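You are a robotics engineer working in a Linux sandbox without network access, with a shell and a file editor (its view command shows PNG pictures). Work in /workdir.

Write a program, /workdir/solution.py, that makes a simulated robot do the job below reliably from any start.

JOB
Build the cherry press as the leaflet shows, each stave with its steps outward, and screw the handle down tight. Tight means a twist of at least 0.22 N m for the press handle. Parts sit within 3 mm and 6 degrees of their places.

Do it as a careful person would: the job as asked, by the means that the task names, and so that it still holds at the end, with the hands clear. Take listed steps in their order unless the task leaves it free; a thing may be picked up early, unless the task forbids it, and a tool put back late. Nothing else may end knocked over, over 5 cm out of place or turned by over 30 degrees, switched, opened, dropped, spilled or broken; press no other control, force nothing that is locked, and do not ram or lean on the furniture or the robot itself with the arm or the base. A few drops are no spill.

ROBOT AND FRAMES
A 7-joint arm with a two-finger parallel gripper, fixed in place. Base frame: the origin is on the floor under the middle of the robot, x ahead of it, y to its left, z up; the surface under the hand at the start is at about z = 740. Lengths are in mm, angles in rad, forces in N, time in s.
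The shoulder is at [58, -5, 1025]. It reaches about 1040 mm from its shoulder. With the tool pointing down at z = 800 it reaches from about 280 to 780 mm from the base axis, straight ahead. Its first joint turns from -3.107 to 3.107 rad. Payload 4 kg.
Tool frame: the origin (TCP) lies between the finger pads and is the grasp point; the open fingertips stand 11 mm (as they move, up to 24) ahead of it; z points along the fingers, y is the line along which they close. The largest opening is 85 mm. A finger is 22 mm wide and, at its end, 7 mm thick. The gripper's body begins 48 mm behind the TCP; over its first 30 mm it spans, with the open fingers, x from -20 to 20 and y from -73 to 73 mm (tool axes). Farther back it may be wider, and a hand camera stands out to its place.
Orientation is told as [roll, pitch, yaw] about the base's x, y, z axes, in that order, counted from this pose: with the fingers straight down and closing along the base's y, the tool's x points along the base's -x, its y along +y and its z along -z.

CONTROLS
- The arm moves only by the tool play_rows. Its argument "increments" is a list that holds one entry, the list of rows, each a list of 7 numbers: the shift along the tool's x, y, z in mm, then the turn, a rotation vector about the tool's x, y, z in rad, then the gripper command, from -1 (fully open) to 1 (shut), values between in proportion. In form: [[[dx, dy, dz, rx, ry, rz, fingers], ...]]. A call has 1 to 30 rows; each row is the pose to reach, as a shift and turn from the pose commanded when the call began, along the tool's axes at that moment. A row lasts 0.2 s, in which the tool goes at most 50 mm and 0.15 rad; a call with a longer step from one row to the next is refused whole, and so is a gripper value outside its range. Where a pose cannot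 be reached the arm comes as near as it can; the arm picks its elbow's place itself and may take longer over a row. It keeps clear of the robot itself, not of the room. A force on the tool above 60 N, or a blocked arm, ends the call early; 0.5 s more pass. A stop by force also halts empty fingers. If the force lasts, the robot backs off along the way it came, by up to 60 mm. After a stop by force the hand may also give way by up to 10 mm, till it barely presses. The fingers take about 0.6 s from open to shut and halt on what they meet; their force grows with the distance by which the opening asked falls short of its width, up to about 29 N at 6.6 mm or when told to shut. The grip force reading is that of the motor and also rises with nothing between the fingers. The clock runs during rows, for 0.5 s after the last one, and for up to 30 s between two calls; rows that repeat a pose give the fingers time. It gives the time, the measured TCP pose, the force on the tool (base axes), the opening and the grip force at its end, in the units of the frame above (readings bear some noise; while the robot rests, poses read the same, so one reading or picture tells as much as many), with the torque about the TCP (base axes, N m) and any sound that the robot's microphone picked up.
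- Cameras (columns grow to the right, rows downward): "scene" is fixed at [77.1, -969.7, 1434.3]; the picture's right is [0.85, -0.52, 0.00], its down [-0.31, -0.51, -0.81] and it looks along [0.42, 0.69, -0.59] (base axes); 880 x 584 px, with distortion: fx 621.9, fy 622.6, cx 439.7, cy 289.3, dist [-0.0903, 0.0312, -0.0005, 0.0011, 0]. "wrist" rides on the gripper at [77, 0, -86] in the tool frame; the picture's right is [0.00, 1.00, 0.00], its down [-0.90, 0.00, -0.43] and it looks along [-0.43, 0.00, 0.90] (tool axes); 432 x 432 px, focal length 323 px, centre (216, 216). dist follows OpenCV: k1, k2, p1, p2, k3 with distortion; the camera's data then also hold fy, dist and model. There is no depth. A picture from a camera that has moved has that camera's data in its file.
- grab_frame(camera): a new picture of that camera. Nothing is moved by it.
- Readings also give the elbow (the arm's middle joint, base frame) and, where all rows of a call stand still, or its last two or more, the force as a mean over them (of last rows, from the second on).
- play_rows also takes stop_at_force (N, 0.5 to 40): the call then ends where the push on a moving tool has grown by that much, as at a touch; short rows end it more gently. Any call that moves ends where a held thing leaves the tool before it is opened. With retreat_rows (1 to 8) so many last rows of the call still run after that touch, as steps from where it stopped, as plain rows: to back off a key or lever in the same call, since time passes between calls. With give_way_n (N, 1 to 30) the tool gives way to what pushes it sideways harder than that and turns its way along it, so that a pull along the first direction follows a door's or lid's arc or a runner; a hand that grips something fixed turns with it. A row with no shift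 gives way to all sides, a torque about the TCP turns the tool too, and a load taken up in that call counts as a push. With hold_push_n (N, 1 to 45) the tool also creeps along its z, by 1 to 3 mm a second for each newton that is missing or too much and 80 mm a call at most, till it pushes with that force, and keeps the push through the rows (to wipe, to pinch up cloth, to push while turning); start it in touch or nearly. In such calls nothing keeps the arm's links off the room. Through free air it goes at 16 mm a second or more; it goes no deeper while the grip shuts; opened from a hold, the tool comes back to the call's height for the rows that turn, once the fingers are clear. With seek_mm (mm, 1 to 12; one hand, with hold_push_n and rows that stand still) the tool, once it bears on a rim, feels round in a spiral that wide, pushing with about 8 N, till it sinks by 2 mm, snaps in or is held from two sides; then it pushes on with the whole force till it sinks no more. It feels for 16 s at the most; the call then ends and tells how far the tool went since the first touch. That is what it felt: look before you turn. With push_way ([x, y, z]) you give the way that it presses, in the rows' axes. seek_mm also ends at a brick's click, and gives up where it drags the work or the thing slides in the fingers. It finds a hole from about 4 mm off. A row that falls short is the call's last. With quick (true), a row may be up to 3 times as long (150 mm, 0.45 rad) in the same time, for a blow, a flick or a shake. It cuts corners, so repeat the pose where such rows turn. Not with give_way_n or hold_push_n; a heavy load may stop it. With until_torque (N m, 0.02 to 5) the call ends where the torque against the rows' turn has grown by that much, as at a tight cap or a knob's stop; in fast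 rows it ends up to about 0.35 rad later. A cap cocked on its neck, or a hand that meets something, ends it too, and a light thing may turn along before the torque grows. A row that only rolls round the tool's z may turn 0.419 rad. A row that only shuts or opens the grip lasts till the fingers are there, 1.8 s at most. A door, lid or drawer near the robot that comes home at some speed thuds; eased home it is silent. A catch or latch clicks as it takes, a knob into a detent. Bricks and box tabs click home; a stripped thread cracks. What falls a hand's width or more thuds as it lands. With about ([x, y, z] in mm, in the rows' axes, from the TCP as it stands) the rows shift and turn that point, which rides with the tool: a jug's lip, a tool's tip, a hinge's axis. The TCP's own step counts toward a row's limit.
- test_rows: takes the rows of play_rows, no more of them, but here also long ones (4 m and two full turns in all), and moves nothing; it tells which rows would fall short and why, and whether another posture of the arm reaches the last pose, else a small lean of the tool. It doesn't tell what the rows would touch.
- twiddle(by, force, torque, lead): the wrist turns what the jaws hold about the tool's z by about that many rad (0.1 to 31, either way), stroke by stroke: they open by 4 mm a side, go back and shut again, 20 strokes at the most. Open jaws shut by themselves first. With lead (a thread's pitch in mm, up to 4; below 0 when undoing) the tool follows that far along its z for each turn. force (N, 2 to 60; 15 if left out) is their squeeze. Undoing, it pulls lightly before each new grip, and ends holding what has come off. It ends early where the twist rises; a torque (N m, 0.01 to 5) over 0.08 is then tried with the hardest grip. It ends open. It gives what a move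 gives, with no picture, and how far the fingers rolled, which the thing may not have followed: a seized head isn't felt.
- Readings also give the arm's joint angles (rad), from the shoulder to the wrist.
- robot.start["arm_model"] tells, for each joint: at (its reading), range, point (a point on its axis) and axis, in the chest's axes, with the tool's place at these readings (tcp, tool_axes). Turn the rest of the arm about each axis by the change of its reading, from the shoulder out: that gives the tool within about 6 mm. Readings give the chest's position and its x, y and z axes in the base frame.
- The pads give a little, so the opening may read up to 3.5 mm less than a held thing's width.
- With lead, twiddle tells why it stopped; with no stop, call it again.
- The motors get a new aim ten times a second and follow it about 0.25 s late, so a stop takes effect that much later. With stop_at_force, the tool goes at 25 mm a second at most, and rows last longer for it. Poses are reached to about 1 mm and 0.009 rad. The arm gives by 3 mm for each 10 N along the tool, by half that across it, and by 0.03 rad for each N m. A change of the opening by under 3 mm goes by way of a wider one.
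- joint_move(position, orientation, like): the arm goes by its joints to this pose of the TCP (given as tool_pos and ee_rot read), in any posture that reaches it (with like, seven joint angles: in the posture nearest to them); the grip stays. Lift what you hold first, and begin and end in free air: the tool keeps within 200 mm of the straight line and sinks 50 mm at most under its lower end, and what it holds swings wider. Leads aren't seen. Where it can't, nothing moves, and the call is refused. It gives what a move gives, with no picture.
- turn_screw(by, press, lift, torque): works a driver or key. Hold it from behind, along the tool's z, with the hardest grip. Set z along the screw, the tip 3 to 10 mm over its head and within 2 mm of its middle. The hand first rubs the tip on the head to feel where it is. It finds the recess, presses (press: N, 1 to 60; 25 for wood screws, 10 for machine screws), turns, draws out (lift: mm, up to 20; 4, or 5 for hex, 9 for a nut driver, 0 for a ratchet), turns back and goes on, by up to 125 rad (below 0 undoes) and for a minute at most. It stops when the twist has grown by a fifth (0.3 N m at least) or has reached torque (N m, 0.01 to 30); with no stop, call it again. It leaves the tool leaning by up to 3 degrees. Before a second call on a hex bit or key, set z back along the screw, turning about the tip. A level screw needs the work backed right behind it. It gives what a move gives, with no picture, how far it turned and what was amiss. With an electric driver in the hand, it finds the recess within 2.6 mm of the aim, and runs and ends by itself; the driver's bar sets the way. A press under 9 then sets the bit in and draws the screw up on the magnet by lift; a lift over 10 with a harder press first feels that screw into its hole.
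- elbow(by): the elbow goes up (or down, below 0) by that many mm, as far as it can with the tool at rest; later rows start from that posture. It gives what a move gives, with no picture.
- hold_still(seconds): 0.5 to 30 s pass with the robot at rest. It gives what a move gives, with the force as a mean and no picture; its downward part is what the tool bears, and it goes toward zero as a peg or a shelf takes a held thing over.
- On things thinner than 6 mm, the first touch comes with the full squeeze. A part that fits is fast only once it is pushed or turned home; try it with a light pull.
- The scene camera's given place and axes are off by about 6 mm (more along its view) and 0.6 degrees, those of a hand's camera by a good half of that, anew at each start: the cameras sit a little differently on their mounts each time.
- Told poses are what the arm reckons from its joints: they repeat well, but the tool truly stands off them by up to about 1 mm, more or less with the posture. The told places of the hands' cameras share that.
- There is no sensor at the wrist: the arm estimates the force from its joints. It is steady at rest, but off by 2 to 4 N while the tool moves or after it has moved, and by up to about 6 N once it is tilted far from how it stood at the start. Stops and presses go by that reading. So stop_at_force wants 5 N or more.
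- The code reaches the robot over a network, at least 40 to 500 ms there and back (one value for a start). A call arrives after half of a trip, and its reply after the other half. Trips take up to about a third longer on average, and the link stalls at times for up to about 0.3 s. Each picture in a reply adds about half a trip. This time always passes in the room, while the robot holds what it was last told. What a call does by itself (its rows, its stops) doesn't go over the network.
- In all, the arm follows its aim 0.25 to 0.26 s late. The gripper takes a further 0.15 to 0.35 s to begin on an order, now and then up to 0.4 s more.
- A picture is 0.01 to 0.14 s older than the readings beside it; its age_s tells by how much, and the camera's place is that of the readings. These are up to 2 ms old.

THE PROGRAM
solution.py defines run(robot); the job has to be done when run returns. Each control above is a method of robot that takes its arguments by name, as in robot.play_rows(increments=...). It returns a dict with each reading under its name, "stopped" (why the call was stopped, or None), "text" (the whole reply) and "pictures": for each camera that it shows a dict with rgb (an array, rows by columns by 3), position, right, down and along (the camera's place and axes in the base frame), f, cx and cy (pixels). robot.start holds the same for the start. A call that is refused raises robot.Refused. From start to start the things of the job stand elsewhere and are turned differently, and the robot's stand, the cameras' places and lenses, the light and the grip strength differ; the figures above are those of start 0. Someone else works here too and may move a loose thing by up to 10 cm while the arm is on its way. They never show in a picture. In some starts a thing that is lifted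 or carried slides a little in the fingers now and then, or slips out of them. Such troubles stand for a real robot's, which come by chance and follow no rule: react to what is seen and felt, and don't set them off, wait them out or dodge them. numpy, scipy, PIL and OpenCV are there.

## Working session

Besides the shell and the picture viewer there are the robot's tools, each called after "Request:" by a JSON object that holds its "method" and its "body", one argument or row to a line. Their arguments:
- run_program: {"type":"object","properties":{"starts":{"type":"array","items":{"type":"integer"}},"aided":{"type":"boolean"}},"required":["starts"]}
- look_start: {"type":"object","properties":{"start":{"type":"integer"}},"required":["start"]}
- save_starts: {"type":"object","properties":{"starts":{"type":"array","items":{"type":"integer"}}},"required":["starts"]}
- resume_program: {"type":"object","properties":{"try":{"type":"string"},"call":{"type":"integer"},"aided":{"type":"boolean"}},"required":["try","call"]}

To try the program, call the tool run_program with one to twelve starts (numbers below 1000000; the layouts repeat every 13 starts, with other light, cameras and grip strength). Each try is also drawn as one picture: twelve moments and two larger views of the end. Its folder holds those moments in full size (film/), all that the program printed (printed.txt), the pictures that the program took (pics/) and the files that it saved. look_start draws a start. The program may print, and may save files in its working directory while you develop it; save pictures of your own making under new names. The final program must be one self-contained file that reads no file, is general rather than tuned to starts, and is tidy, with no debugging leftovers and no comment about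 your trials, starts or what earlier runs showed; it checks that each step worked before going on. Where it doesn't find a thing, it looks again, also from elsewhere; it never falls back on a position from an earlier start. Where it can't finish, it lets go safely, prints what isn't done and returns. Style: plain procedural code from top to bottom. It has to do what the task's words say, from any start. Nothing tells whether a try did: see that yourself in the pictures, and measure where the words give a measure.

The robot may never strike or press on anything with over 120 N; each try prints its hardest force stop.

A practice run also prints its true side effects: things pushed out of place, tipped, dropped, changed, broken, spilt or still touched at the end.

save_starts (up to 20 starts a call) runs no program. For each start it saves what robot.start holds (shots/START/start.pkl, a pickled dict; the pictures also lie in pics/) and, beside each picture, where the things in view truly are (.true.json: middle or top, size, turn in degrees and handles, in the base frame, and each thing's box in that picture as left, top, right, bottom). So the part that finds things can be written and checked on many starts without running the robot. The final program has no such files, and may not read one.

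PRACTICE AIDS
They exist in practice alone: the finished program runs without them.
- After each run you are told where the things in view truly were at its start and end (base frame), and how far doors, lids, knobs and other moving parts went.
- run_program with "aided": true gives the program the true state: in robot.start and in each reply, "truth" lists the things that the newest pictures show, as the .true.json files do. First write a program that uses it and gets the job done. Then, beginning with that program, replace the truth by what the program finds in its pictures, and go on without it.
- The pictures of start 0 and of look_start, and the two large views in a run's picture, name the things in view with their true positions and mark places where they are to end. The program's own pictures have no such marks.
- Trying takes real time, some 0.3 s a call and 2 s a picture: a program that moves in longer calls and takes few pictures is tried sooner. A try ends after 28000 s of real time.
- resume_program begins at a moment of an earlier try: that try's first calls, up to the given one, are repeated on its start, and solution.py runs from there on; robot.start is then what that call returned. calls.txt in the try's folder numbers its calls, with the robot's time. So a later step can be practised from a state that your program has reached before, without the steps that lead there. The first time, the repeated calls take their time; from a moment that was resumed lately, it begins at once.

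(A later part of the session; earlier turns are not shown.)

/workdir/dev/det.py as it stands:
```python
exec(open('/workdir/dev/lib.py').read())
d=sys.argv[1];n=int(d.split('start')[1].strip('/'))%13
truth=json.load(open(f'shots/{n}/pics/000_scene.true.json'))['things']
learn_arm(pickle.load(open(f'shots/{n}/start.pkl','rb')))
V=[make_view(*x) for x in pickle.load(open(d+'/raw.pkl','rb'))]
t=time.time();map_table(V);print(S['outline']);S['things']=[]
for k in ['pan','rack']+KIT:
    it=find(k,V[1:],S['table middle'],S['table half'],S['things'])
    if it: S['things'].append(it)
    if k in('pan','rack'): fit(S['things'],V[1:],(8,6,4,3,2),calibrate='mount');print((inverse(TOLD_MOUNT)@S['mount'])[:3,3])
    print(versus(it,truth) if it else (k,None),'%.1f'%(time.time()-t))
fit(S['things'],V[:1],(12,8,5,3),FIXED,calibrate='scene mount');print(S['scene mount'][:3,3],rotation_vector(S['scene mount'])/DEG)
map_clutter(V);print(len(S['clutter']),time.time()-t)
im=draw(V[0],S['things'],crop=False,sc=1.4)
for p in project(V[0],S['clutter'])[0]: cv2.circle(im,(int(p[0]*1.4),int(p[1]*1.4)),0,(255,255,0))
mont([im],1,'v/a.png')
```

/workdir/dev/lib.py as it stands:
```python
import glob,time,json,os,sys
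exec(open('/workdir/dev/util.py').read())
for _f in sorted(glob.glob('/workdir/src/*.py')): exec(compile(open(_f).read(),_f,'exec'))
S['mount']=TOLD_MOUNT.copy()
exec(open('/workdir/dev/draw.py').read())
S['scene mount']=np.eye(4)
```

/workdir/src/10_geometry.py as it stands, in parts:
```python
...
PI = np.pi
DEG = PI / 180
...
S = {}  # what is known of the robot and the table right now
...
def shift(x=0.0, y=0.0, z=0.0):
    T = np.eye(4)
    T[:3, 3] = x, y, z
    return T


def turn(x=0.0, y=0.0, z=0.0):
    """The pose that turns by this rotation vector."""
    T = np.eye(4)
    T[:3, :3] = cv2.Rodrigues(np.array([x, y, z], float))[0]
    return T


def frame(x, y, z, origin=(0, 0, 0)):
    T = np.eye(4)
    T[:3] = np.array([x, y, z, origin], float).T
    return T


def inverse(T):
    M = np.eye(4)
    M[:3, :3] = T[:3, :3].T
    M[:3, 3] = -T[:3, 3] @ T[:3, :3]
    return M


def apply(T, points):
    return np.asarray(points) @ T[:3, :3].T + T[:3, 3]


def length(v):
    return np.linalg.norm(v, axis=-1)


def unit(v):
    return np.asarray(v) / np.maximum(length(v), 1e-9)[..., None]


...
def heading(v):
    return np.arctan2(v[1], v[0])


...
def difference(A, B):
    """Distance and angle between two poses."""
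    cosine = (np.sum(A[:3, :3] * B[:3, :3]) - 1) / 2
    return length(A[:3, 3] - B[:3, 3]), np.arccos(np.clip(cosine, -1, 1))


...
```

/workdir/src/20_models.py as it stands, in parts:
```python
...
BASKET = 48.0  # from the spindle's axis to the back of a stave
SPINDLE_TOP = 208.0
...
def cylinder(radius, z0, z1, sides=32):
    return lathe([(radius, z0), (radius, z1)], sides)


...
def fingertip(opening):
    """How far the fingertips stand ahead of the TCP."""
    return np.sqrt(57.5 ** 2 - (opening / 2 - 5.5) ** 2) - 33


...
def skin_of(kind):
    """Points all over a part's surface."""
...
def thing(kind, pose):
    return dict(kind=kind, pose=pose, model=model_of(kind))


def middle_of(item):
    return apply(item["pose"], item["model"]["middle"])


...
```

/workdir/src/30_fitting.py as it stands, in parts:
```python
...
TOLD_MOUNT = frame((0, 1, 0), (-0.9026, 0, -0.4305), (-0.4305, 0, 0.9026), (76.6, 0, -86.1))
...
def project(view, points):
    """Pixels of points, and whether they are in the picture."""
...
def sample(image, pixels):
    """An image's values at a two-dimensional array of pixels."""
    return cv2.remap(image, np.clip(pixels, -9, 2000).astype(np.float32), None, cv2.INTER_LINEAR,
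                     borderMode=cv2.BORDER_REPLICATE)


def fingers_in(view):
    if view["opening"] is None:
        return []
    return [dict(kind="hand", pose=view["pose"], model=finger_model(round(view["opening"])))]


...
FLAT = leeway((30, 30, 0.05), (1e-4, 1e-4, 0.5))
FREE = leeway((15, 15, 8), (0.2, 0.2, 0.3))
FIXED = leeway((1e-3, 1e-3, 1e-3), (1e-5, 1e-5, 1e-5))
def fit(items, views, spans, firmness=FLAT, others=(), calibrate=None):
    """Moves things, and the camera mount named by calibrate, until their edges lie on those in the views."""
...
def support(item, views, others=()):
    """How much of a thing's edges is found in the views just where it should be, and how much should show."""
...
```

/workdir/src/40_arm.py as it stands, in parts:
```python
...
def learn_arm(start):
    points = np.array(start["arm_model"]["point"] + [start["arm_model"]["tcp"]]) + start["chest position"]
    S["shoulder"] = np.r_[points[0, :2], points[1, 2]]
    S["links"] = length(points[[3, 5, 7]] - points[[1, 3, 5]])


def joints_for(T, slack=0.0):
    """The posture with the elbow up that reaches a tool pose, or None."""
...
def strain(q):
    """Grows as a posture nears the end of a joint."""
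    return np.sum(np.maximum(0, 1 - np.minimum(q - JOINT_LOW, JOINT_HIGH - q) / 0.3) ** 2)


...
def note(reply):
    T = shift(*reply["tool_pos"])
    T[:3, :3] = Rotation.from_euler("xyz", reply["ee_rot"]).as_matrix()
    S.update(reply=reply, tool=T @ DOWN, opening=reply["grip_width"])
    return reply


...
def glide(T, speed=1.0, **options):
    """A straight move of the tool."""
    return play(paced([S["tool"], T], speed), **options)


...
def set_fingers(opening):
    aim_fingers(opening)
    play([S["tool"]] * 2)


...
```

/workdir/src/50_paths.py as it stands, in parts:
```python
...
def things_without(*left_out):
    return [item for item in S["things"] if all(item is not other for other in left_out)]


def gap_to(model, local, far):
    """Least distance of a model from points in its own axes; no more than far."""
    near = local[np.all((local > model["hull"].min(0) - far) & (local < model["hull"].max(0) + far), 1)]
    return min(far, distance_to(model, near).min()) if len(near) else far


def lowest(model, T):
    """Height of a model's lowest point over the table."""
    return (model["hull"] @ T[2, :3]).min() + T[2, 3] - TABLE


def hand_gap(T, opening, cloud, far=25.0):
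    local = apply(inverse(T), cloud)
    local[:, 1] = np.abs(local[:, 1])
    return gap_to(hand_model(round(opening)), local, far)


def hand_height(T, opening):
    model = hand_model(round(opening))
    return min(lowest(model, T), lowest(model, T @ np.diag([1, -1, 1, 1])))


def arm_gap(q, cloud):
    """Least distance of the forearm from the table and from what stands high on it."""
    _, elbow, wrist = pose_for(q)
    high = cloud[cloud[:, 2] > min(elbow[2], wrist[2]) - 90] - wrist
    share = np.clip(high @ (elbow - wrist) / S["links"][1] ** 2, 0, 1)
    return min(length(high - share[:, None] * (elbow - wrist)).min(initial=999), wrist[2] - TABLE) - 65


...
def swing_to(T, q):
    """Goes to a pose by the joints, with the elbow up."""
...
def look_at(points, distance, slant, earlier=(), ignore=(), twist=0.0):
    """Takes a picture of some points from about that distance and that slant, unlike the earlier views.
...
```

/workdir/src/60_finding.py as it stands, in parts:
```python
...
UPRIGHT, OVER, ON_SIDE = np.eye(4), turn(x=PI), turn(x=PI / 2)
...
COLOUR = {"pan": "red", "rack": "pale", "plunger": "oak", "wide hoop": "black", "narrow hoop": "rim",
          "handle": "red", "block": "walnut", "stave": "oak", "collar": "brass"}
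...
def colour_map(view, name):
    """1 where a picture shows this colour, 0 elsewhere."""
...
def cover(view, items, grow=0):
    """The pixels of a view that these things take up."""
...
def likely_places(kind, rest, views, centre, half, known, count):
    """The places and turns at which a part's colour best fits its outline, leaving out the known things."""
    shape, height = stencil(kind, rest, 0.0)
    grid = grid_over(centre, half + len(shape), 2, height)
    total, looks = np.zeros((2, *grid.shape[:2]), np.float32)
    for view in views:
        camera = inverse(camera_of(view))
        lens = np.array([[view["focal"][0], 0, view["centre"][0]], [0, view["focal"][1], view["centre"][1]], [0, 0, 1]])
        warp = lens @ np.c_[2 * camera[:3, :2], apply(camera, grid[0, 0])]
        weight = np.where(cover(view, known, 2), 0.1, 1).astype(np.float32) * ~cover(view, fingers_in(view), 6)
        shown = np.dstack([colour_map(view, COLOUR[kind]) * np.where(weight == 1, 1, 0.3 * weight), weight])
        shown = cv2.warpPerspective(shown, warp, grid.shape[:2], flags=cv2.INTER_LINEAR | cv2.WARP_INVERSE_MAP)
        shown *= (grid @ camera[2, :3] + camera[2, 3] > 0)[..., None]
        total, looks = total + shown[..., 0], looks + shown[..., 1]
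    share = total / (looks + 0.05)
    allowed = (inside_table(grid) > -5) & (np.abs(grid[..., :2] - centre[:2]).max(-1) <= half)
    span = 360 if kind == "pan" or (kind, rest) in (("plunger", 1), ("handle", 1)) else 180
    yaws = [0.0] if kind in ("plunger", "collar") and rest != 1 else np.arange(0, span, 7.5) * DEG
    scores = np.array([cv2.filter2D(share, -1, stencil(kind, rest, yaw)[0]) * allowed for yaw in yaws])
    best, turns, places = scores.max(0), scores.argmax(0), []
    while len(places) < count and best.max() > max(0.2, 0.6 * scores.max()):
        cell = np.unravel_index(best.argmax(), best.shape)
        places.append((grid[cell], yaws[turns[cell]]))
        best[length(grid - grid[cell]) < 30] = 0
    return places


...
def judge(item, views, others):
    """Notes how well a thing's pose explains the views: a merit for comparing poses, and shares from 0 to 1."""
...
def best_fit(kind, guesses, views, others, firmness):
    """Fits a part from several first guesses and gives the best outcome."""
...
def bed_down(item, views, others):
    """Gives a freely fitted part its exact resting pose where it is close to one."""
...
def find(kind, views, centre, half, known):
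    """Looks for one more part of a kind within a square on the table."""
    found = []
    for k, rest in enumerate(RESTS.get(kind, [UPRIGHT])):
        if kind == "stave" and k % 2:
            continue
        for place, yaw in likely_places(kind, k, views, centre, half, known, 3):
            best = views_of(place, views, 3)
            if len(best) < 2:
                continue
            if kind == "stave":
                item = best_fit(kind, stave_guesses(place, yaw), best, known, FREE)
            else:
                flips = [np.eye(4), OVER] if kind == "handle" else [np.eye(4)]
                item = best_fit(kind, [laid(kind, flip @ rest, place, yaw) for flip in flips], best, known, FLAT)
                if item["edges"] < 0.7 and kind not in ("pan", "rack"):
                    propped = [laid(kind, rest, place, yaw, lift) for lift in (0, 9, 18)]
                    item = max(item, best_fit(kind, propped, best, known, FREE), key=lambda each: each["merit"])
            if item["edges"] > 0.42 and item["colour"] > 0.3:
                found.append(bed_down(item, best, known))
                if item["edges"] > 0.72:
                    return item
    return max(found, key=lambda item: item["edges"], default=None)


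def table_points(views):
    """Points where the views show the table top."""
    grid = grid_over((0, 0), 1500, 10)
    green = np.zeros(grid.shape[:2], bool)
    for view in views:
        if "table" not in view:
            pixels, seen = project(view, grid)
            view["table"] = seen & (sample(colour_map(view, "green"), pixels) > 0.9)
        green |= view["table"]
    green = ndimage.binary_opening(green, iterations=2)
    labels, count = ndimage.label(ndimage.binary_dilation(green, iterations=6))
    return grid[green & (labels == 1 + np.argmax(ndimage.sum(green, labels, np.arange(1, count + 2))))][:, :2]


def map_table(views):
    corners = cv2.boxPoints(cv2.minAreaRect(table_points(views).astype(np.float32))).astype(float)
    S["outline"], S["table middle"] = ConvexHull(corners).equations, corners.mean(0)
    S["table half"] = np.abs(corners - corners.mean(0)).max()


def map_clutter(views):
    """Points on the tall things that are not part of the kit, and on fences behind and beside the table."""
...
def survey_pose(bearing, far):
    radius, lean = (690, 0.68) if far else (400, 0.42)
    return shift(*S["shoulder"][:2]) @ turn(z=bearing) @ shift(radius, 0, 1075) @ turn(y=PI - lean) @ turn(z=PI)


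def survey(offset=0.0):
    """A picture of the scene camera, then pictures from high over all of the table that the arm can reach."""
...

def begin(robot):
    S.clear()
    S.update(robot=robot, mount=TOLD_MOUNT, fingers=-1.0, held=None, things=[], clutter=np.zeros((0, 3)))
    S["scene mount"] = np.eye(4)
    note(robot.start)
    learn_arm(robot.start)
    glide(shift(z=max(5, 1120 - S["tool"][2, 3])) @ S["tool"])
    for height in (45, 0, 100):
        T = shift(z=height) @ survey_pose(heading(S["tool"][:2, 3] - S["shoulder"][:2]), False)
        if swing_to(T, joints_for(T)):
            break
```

View /workdir/v/b.png

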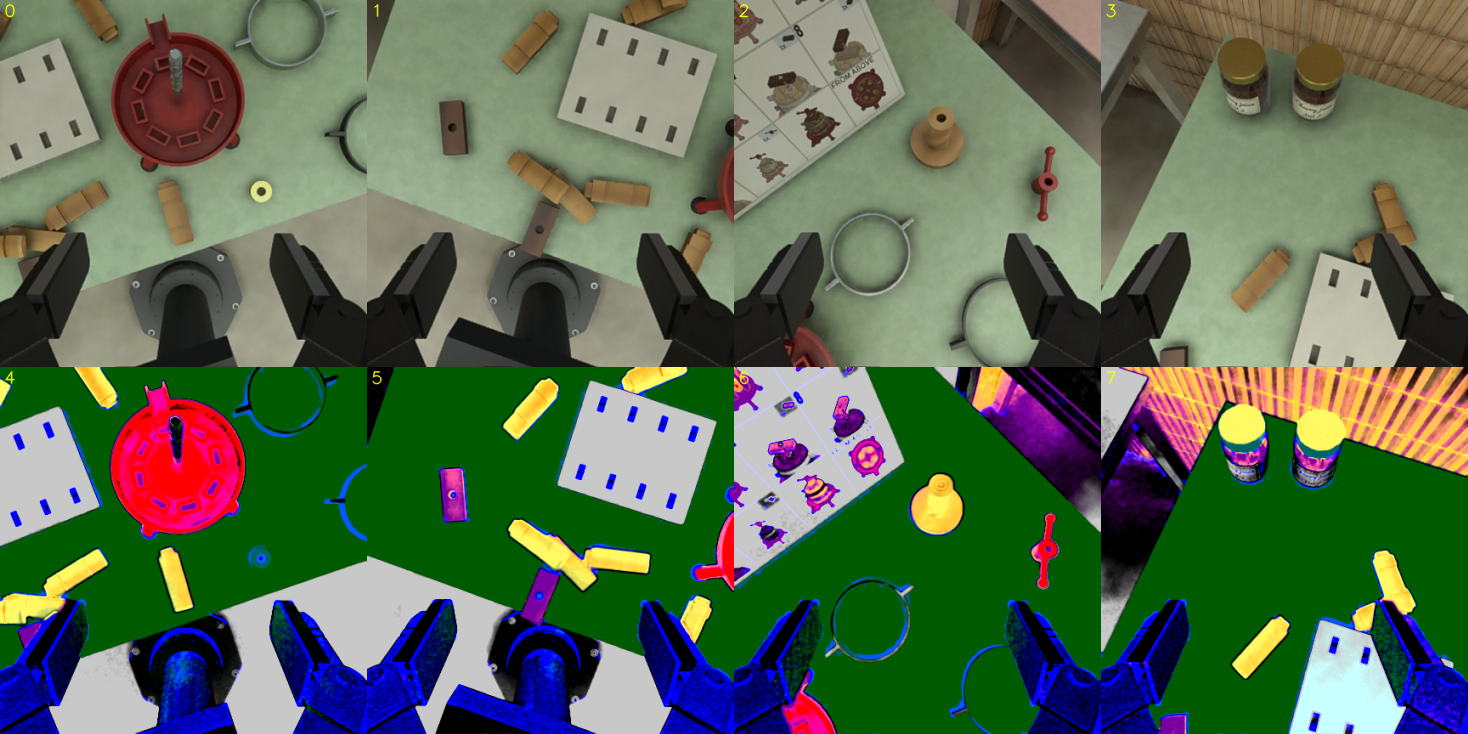

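```bash
cd /workdir; python3 - <<'EOF'
s=open('src/60_finding.py').read()
s=s.replace('''    green = np.zeros(grid.shape[:2], bool)
    for view in views:
        if "table" not in view:
            pixels, seen = project(view, grid)
            view["table"] = seen & (sample(colour_map(view, "green"), pixels) > 0.9)
        green |= view["table"]
    green = ndimage.binary_opening(green, iterations=2)
''','''    for view in views:
        if "votes" not in view:
            pixels, seen = project(view, grid)
            votes = np.where((colour_map(view, "green") > 0.9) & (view["rgb"][..., 1] > 70), 3, -2)
            view["votes"] = seen * sample((votes * ~cover(view, fingers_in(view), 6)).astype(np.float32), pixels)
    green = ndimage.binary_opening(sum(view["votes"] for view in views) > 0, iterations=2)
''')
i=s.index('def begin(robot)')
s=s[:i].rstrip()+'\n\n'
open('src/60_finding.py','w').write(s)
EOF
cat > src/65_knowing.py <<'EOF'

# ---------------------------------------------------------------- keeping track of the table

def begin(robot):
    S.clear()
    S.update(robot=robot, mount=TOLD_MOUNT, fingers=-1.0, held=None, things=[], clutter=np.zeros((0, 3)))
    S["scene mount"] = np.eye(4)
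    note(robot.start)
    learn_arm(robot.start)
    glide(shift(z=max(5, 1120 - S["tool"][2, 3])) @ S["tool"])
    for height in (45, 0, 100):
        T = shift(z=height) @ survey_pose(heading(S["tool"][:2, 3] - S["shoulder"][:2]), False)
        if swing_to(T, joints_for(T)):
            break


def built():
    return [item for item in S["things"] if "seat" in item]


def loose(kind=None):
    return [item for item in S["things"] if "seat" not in item and item["kind"] in ([kind] if kind else KIT)]


def forget(item):
    S["things"] = things_without(item)


def landmarks(item):
    """A few points spread over a thing."""
    skin = skin_of(item["kind"])
    points = apply(item["pose"], skin[::len(skin) // 25])
    return points - points.mean(0) + middle_of(item)


def calibrate(views):
    """Finds the hand camera's true mount from views of the pan with the hand turned every way."""
    ring = apply(S["pan"]["pose"], cylinder(70, 60, 80, 8))
    close = []
    for slant in (27, 27, 14, 40, 27):
        view = look_at(ring, 270, slant, close, [S["pan"]], twist=6)
        close += [view] if view else []
    sure = [item for item in S["things"] if item["edges"] > 0.7 and abs(lowest(item["model"], item["pose"])) < 0.2]
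    sure = [S["pan"]] + [item for item in sure if item["kind"] in ("rack", "wide hoop", "block", "plunger")]
    fit(sure, close + views, (5, 3, 2, 2), FLAT, S["things"], "mount")


def take_stock(offset=0.0):
    """Surveys the table and finds all that is not built in yet. Tells whether the pan and rack were found."""
    set_fingers(85)
    scene, *views = survey(offset)
    first = "rack" not in S
    if first:
        map_table([scene] + views)
        S["things"] = []
        for kind in ("pan", "rack"):
            item = find(kind, views, S["table middle"], S["table half"], S["things"])
            if item is None:
                return False
            S[kind] = item
            S["things"].append(item)
            fit(S["things"], views, (8, 6, 4, 3, 2), calibrate="mount")
            judge(item, views, S["things"])
    S["things"] = things_without(*loose())
    missing = list(KIT)
    for item in built():
        missing.remove(item["kind"])
    for kind in missing:
        item = find(kind, views, S["table middle"], S["table half"], S["things"])
        S["things"] += [item] if item else []
    if first:
        fit(S["things"], [scene], (12, 8, 5, 3), FIXED, calibrate="scene mount")
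    map_clutter([scene] + views)
    if first:
        calibrate(views)
    return True


def inspect(item):
    """Looks closely at a loose part and those around it. Gives the part as it is now, or None if it is gone."""
    kind, place, views = item["kind"], middle_of(item), []
    for slant in (20, 35, 35):
        view = look_at(landmarks(item), 140 + 1.3 * item["model"]["radius"], slant, views, [item])
        views += [view] if view else []
        if len(views) < 2:
            continue
        others = things_without(item)
        fresh = bed_down(best_fit(kind, [item["pose"]], views, others, FREE), views, others)
        if fresh["edges"] < GOOD[kind]:
            again = find(kind, views, place, 130, others)
            fresh = again if again and again["edges"] > fresh["edges"] else fresh
        if fresh["edges"] < 0.42 or fresh["colour"] < 0.3:
            forget(item)
            return None
        moved = length(middle_of(fresh) - middle_of(item))
        item.update(fresh)
        if fresh["edges"] >= GOOD[kind] and moved < 25:
            break
    if len(views) >= 2:
        review_neighbours(item, views)
    return item


def review_neighbours(item, views):
    """Brings the places of the loose parts that these views show up to date."""
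    for other in loose():
        shown = [view for view in views if project(view, landmarks(other))[1].all()]
        if other is item or len(shown) < 2 or support(other, shown, S["things"])[1] < 60:
            continue
        rest = things_without(other)
        fresh = best_fit(other["kind"], [other["pose"]], shown, rest, FREE)
        if fresh["edges"] < 0.5:
            fresh = find(other["kind"], views, middle_of(other), 130, rest)
        if fresh and fresh["edges"] > 0.6:
            other.update(bed_down(fresh, shown, rest))

EOF
python3 - <<'EOF'
s=open('/workdir/src/60_finding.py').read()
s=s.replace('''KIT = [''','''GOOD = dict.fromkeys(COLOUR, 0.74) | {"narrow hoop": 0.62, "wide hoop": 0.68}  # share of edges in a sure fit
KIT = [''').replace('if item["edges"] > 0.72:','if item["edges"] > GOOD[kind]:').replace('if item["edges"] < 0.7 and','if item["edges"] < GOOD[kind] and')
s=s.replace('if item["edges"] > 0.42 and item["colour"] > 0.3:','if item["edges"] > (0.2 if kind == "pan" else 0.42) and item["colour"] > 0.3:')
open('/workdir/src/60_finding.py','w').write(s)
EOF
cat > src/70_grasps.py <<'EOF'

# ---------------------------------------------------------------- choosing grasps

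def grip(name, axes, width, face, spots):
    """A way to hold a part: the pads close along y of these axes on a face (x0, x1, z0, z1), around one of the spots."""
    x, z = np.meshgrid(np.arange(face[0] + 0.5, face[1]), np.arange(face[2] + 0.5, face[3]))
    return dict(name=name, axes=axes, width=width, spots=spots, face=np.c_[x.ravel(), 0 * x.ravel(), z.ravel()],
                full=min(face[1] - face[0], 12) * min(face[3] - face[2], 14))


@functools.cache
def grips_of(kind):
    around = [turn(z=angle * DEG) for angle in range(0, 180, 15)]
    if kind == "stave":
        return [grip("width", turn(z=PI / 2), 34, (0, 11.5, 11, 90), [(6, 66), (6, 54), (6, 42), (6, 26), (5, 84)]),
                grip("top", shift(y=5), 10, (-14, 14, 76, 103), [(0, 95), (-3, 95), (3, 95)]),
                grip("middle", shift(y=7), 14, (-14, 14, 31, 76), [(0, 62), (0, 50)])]
    if kind.endswith("hoop"):
        r = 66.5 if kind == "wide hoop" else 62.5
        return ([grip("lug", turn(z=angle), 6.8, (r, r + 24, 0, 16), [(r + 14, 8), (r + 16.5, 8), (r + 19, 8)])
                 for angle in (0, PI)]
                + [grip("wall", turn(z=angle * DEG) @ shift(y=r - 2), 4.5, (-6, 6, 0, 16), [(0, 8)])
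                   for angle in range(0, 360, 30)])
    if kind == "plunger":
        return [grip("stem", axes, 38, (-2, 2, 20, 100), [(0, 86), (0, 60)]) for axes in around]
    if kind == "block":
        return [grip("width", UPRIGHT, 36, (-42, 42, 0, 16), [(0, 8), (-20, 8), (20, 8)]),
                grip("faces", shift(z=8) @ ON_SIDE, 16, (-42, 42, -18, 18), [(0, 0), (-25, 0), (25, 0)])]
    if kind == "collar":
        return ([grip("rim", axes, 34, (-2, 2, 0, 12), [(0, 6)]) for axes in around]
                + [grip("faces", shift(z=6) @ ON_SIDE, 12, (-14, 14, -14, 14), [(0, 0)])])
    bar = [shift(z=24.3) @ turn(x=angle * DEG) for angle in range(0, 180, 15)]
    return ([grip("hub", UPRIGHT, 30, (-2, 2, 0, 32), [(0, 17)])]
            + [grip("askew", turn(z=angle * DEG), 30, (-2, 2, 0, 32), [(0, 17)]) for angle in (-25, 25)]
            + [grip("bar", axes, 9.6, (-47, 47, -2, 2), [(-31, 0), (31, 0)]) for axes in bar])


def grasps_of(item):
    """All the ways in which the arm could reach a part's grips over the bare table, with a cost for each."""
    grasps = []
    for way in grips_of(item["kind"]):
        axes = item["pose"] @ way["axes"]
        across, tip, face = axes[:3, 1], fingertip(way["width"]), apply(axes, way["face"])
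        if abs(across[2]) > 0.72:
            continue
        down = unit(across * across[2] - [0, 0, 1])
        for side, (rank, (x, z)), lean in itertools.product((1, -1), enumerate(way["spots"]), range(-60, 61, 10)):
            T = frame(np.cross(side * across, down), side * across, down, apply(axes, (x, 0, z)))
            T = T @ turn(y=lean * DEG) @ shift(z=8 - tip)
            T = shift(*down * max(0, 2 - hand_height(T, way["width"])) / down[2]) @ T
            q = joints_for(T)
            if q is None:
                continue
            local = apply(inverse(T), face)
            bearing = np.sum((np.abs(local[:, 0]) < 11) & (local[:, 2] < tip) & (local[:, 2] > tip - 37)) / way["full"]
            if bearing > 0.3:
                cost = 3 * max(0, 0.9 - bearing) + 0.25 * rank + strain(q) + (lean / 60) ** 4 + 2 * abs(across[2])
                grasps.append(dict(way=way, tool=T, hold=inverse(T) @ item["pose"], cost=cost))
    return grasps


def way_out(T, opening, cloud, room):
    """A clear direction in which the open hand can leave a pose, and come to it."""
    up, back = np.array([0, 0, 1.0]), -T[:3, 2]
    for way in (unit(up + back), back, up):
        poses = [shift(*way * far) @ T for far in (60, 45, 32, 20, 10)]
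        if all(joints_for(P) is not None and hand_gap(P, opening, cloud, 5) >= room for P in poses):
            return way
    return None


def hand_fits(T, width, cloud, own, widest):
    """An opening and a way out that keep the hand clear of everything around a grip, or None."""
    if hand_gap(T, width, own, 5) < -1.2 or arm_gap(joints_for(T), cloud) < 10:
        return None
    near = cloud[length(cloud - T[:3, 3]) < 400]
    if hand_gap(T, width, near, 5) < 1.5:
        return None
    for spare, room in ((widest, 3), (min(widest, 13), 2.5), (8, 1.5), (5.5, 0.8)):
        if hand_gap(T, width + spare, near, 5) >= room and hand_height(T, width + spare) > 1:
            way = way_out(T, width + spare, np.vstack([near, own]), min(room, 1.5))
            if way is not None:
                return dict(opening=width + spare, way=way, cost=0 if room > 2 else 3 / room)
    return None


def lift_path(item, T, cloud):
    """Shifts that take a part up from where it lies, first drawing it out from under the pan if need be."""
    away = np.r_[unit((middle_of(item) - S["pan"]["pose"][:3, 3])[:2]), 0]
    inward = np.r_[unit((S["shoulder"] - T[:3, 3])[:2]), 0]
    up = np.array([0, 0, 1.0])
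    near = cloud[length(cloud - T[:3, 3]) < 400]
    paths = [[45 * up], [20 * up, 45 * up + 15 * inward]]
    paths += [[h * up, h * up + far * away, 50 * up + far * away] for far in (25, 50) for h in (21, 5)]
    for path in paths:
        steps = np.vstack([np.linspace(a, b, 5)[1:] for a, b in zip([0 * up] + path, path)])
        if all(joints_for(shift(*d) @ T) is not None and hand_gap(shift(*d) @ T, 30, near, 5) > 0
               and gap_to(item["model"], apply(inverse(shift(*d) @ item["pose"]), near), 5) > (-2.5 if d[2] < 22 else 0)
               for d in steps):
            return path
    return None


def check_grasp(item, grasp, cloud):
    """Tells whether a grasp can be made among the other things, and notes how."""
    if "entry" not in grasp:
        own = apply(item["pose"], skin_of(item["kind"]))
        grasp["entry"] = hand_fits(grasp["tool"], grasp["way"]["width"], cloud, own, 20)
        grasp["lift"] = grasp["entry"] and lift_path(item, grasp["tool"], cloud)
    return bool(grasp["lift"])


def goal(pose, drop, rule=None, fixture=None):
    """A place for a part: it is let down by drop into its pose; rule prices the ways of holding it."""
    return dict(pose=pose, drop=drop, rule=rule, fixture=fixture)


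def delivery_cost(way, hold, target):
    """The cost of bringing a part that is held like this to a goal, or None where that is out of reach."""
    T = target["pose"] @ inverse(hold)
    lean = np.arccos(np.clip(-T[2, 2], -1, 1))
    cost = target["rule"](way, hold, lean) if target["rule"] else 0.0
    if cost is None or lean > 78 * DEG:
        return None
    postures = [joints_for(T), joints_for(shift(z=target["drop"] + 25) @ T)]
    if any(q is None for q in postures):
        return None
    return cost + sum(map(strain, postures))


def check_delivery(kind, way, hold, target, cloud):
    """How the hand gets away again after bringing a part to a goal, or None where it has no room."""
    T = target["pose"] @ inverse(hold)
    if hand_height(T, way["width"]) < 0.5:
        return None
    if any(hand_gap(shift(z=z) @ T, way["width"], cloud, 5) < 1.5 for z in np.arange(8, target["drop"] + 25, 12)):
        return None
    return hand_fits(T, way["width"], cloud, apply(target["pose"], skin_of(kind)), 14)


def plan_move(item, goals, cloud, grasps=None, limit=99.0):
    """The cheapest grasp and goal that take a part from where it is to one of the goals in one go."""
    pairs = []
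    for grasp in grasps_of(item) if grasps is None else grasps:
        for target in goals:
            cost = delivery_cost(grasp["way"], grasp["hold"], target)
            if cost is not None:
                swing = joints_for(target["pose"] @ inverse(grasp["hold"])) - joints_for(grasp["tool"])
                pairs.append((grasp["cost"] + cost + 0.15 * length(swing), grasp, target))
    best, checks = dict(cost=limit), 0
    for cost, grasp, target in sorted(pairs, key=lambda pair: pair[0]):
        if cost >= best["cost"] or checks > 200:
            break
        if check_grasp(item, grasp, cloud) and cost + grasp["entry"]["cost"] < best["cost"]:
            checks += 1
            leave = check_delivery(item["kind"], grasp["way"], grasp["hold"], target, cloud)
            if leave and cost + grasp["entry"]["cost"] + leave["cost"] < best["cost"]:
                best = dict(cost=cost + grasp["entry"]["cost"] + leave["cost"], grasp=grasp, goal=target, leave=leave)
    return best if "grasp" in best else None


# ---------------------------------------------------------------- where the parts belong

STAVE_FOOT = 51.0  # height of a seated stave's tip over the table


def rule_for_rack(way, hold, lean):
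    """Best held with the hand half way over and the tenon in the camera's sight."""
    return ((lean - 45 * DEG) / (22 * DEG)) ** 2 + (1.5 if hold[0, 2] > 0 else 0)


def rule_for_socket(way, hold, lean):
    """By the top, with the hand leaning aside from the spindle."""
    if way["name"] != "top" or lean > 42 * DEG:
        return None
    return ((lean - 22 * DEG) / (15 * DEG)) ** 2 + (1.5 if hold[0, 2] > 0 else 0)


def rule_for_hoop(way, hold, lean):
    """By a lug, with the camera outside."""
    if way["name"] != "lug" or hold[0, 3] > 0 or lean > 45 * DEG:
        return None
    return ((lean - 20 * DEG) / (20 * DEG)) ** 2


def rule_for_spindle(way, hold, lean):
    return (lean / (25 * DEG)) ** 2 if lean < 42 * DEG else None


def rule_for_handle(way, hold, lean):
    return 0.0 if way["name"] == "hub" and lean < 5 * DEG else None


def rack_goals():
    rack = S["rack"]
    return [goal(rack["pose"] @ shift(x, y, 7) @ turn(z=angle) @ shift(y=-9), 11, rule_for_rack, rack)
            for x, y in RACK_SLOTS for angle in (0, PI)]


def press_goals(kind):
    """Where the next part of a kind belongs, by the leaflet."""
    pan, done = S["pan"], [item["seat"] for item in built() if item["kind"] == kind]
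    if kind == "stave":
        seats = [turn(z=k * PI / 4) @ shift(0, BASKET, STAVE_FOOT) for k in range(len(done) // 4, 8, 2)]
        return [goal(pan["pose"] @ seat, 11, rule_for_socket, pan) for seat in seats
                if all(difference(seat, other)[0] > 15 for other in done)]
    if kind.endswith("hoop"):
        height = STAVE_FOOT + (31 if kind == "wide hoop" else 76)
        return [goal(pan["pose"] @ shift(z=height) @ turn(z=angle), STAVE_FOOT + 107 - height, rule_for_hoop, pan)
                for angle in (0, PI)]
    height = {"plunger": 52, "block": 152 + 16 * len(done), "collar": 184, "handle": 196}[kind]
    angles = (90 * len(done), 90 * len(done) + 180) if kind == "block" else range(0, 360, 30)
    rule = rule_for_handle if kind == "handle" else rule_for_spindle
    return [goal(pan["pose"] @ shift(z=height) @ turn(z=angle * DEG), SPINDLE_TOP - height, rule, pan) for angle in angles]

EOF
python3 dev/det.py runs/006_start13 | cut -c1-90
```

```text
[[   -0.    -1.  -770.]
 [    1.    -0. -1060.]
 [   -1.     0.   350.]
 [   -0.     1.  -480.]]
[ 1.09 -2.45 -8.39]
pan    e0.48 c0.81 (592,-177) d[-0.2 0.7 -0.0] yaw -0.1 tilt 0.0/0 up0.0 4.1
[ 0.95 -2.92 -8.29]
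rack   e0.81 c0.93 at [652.  67. 749.] 5.8
plunge e0.77 c0.89 (724,-582) d[-0.7 1.0 -0.0] yaw -0.0 tilt 0.0/0 up-0.0 6.1
wide h e0.78 c0.69 (433,-476) d[-0.5 0.7 -0.0] yaw 0.4 tilt 0.0/0 up-0.0 6.9
narrow e0.76 c0.76 (645,-380) d[-0.4 0.9 0.0] yaw 0.1 tilt 0.0/0 up-0.0 7.7
handle e0.82 c0.67 (553,-671) d[-1.0 0.9 0.1] yaw 0.4 tilt 0.0/0 up-0.0 8.6
block  e0.83 c0.81 (387,131) d[-0.6 0.9 -0.0] yaw -0.1 tilt 0.0/0 up0.0 9.3
block  e0.86 c0.78 (492,317) d[-1.0 0.3 -0.0] yaw 0.3 tilt 0.0/0 up-0.0 10.0
stave  e0.93 c0.86 (665,247) d[-1.2 0.8 0.0] yaw -0.1 tilt 90.0/90 up1.0 11.5
stave  e0.89 c0.85 (771,-98) d[-0.4 0.2 0.0] yaw 0.6 tilt 90.0/90 up1.0 13.2
stave  e0.92 c0.81 (423,-117) d[-0.6 0.5 0.0] yaw 0.4 tilt 90.0/90 up1.0 14.9
stave  e0.85 c0.86 (485,33) d[-0.8 1.2 0.0] yaw 0.3 tilt 90.0/90 up1.0 16.5
stave  e0.76 c0.89 (783,82) d[-0.7 1.2 0.0] yaw -0.2 tilt 90.0/90 up1.0 17.9
stave  e0.89 c0.87 (830,86) d[-1.1 0.2 0.4] yaw 0.6 tilt 78.8/79 up1.0 20.8
stave  e0.73 c0.89 (466,166) d[-0.4 0.7 -0.5] yaw 0.6 tilt 70.4/70 up0.9 27.2
stave  e0.85 c0.80 (455,108) d[-1.0 1.0 0.0] yaw 0.0 tilt 95.2/95 up-1.0 28.9
collar e0.85 c0.85 (411,-260) d[-1.0 0.8 -0.0] yaw 0.0 tilt 0.0/0 up-0.0 29.3
[-6.08  1.41 -9.58] [-0.04  0.52  0.05]
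6479 29.878512859344482
```

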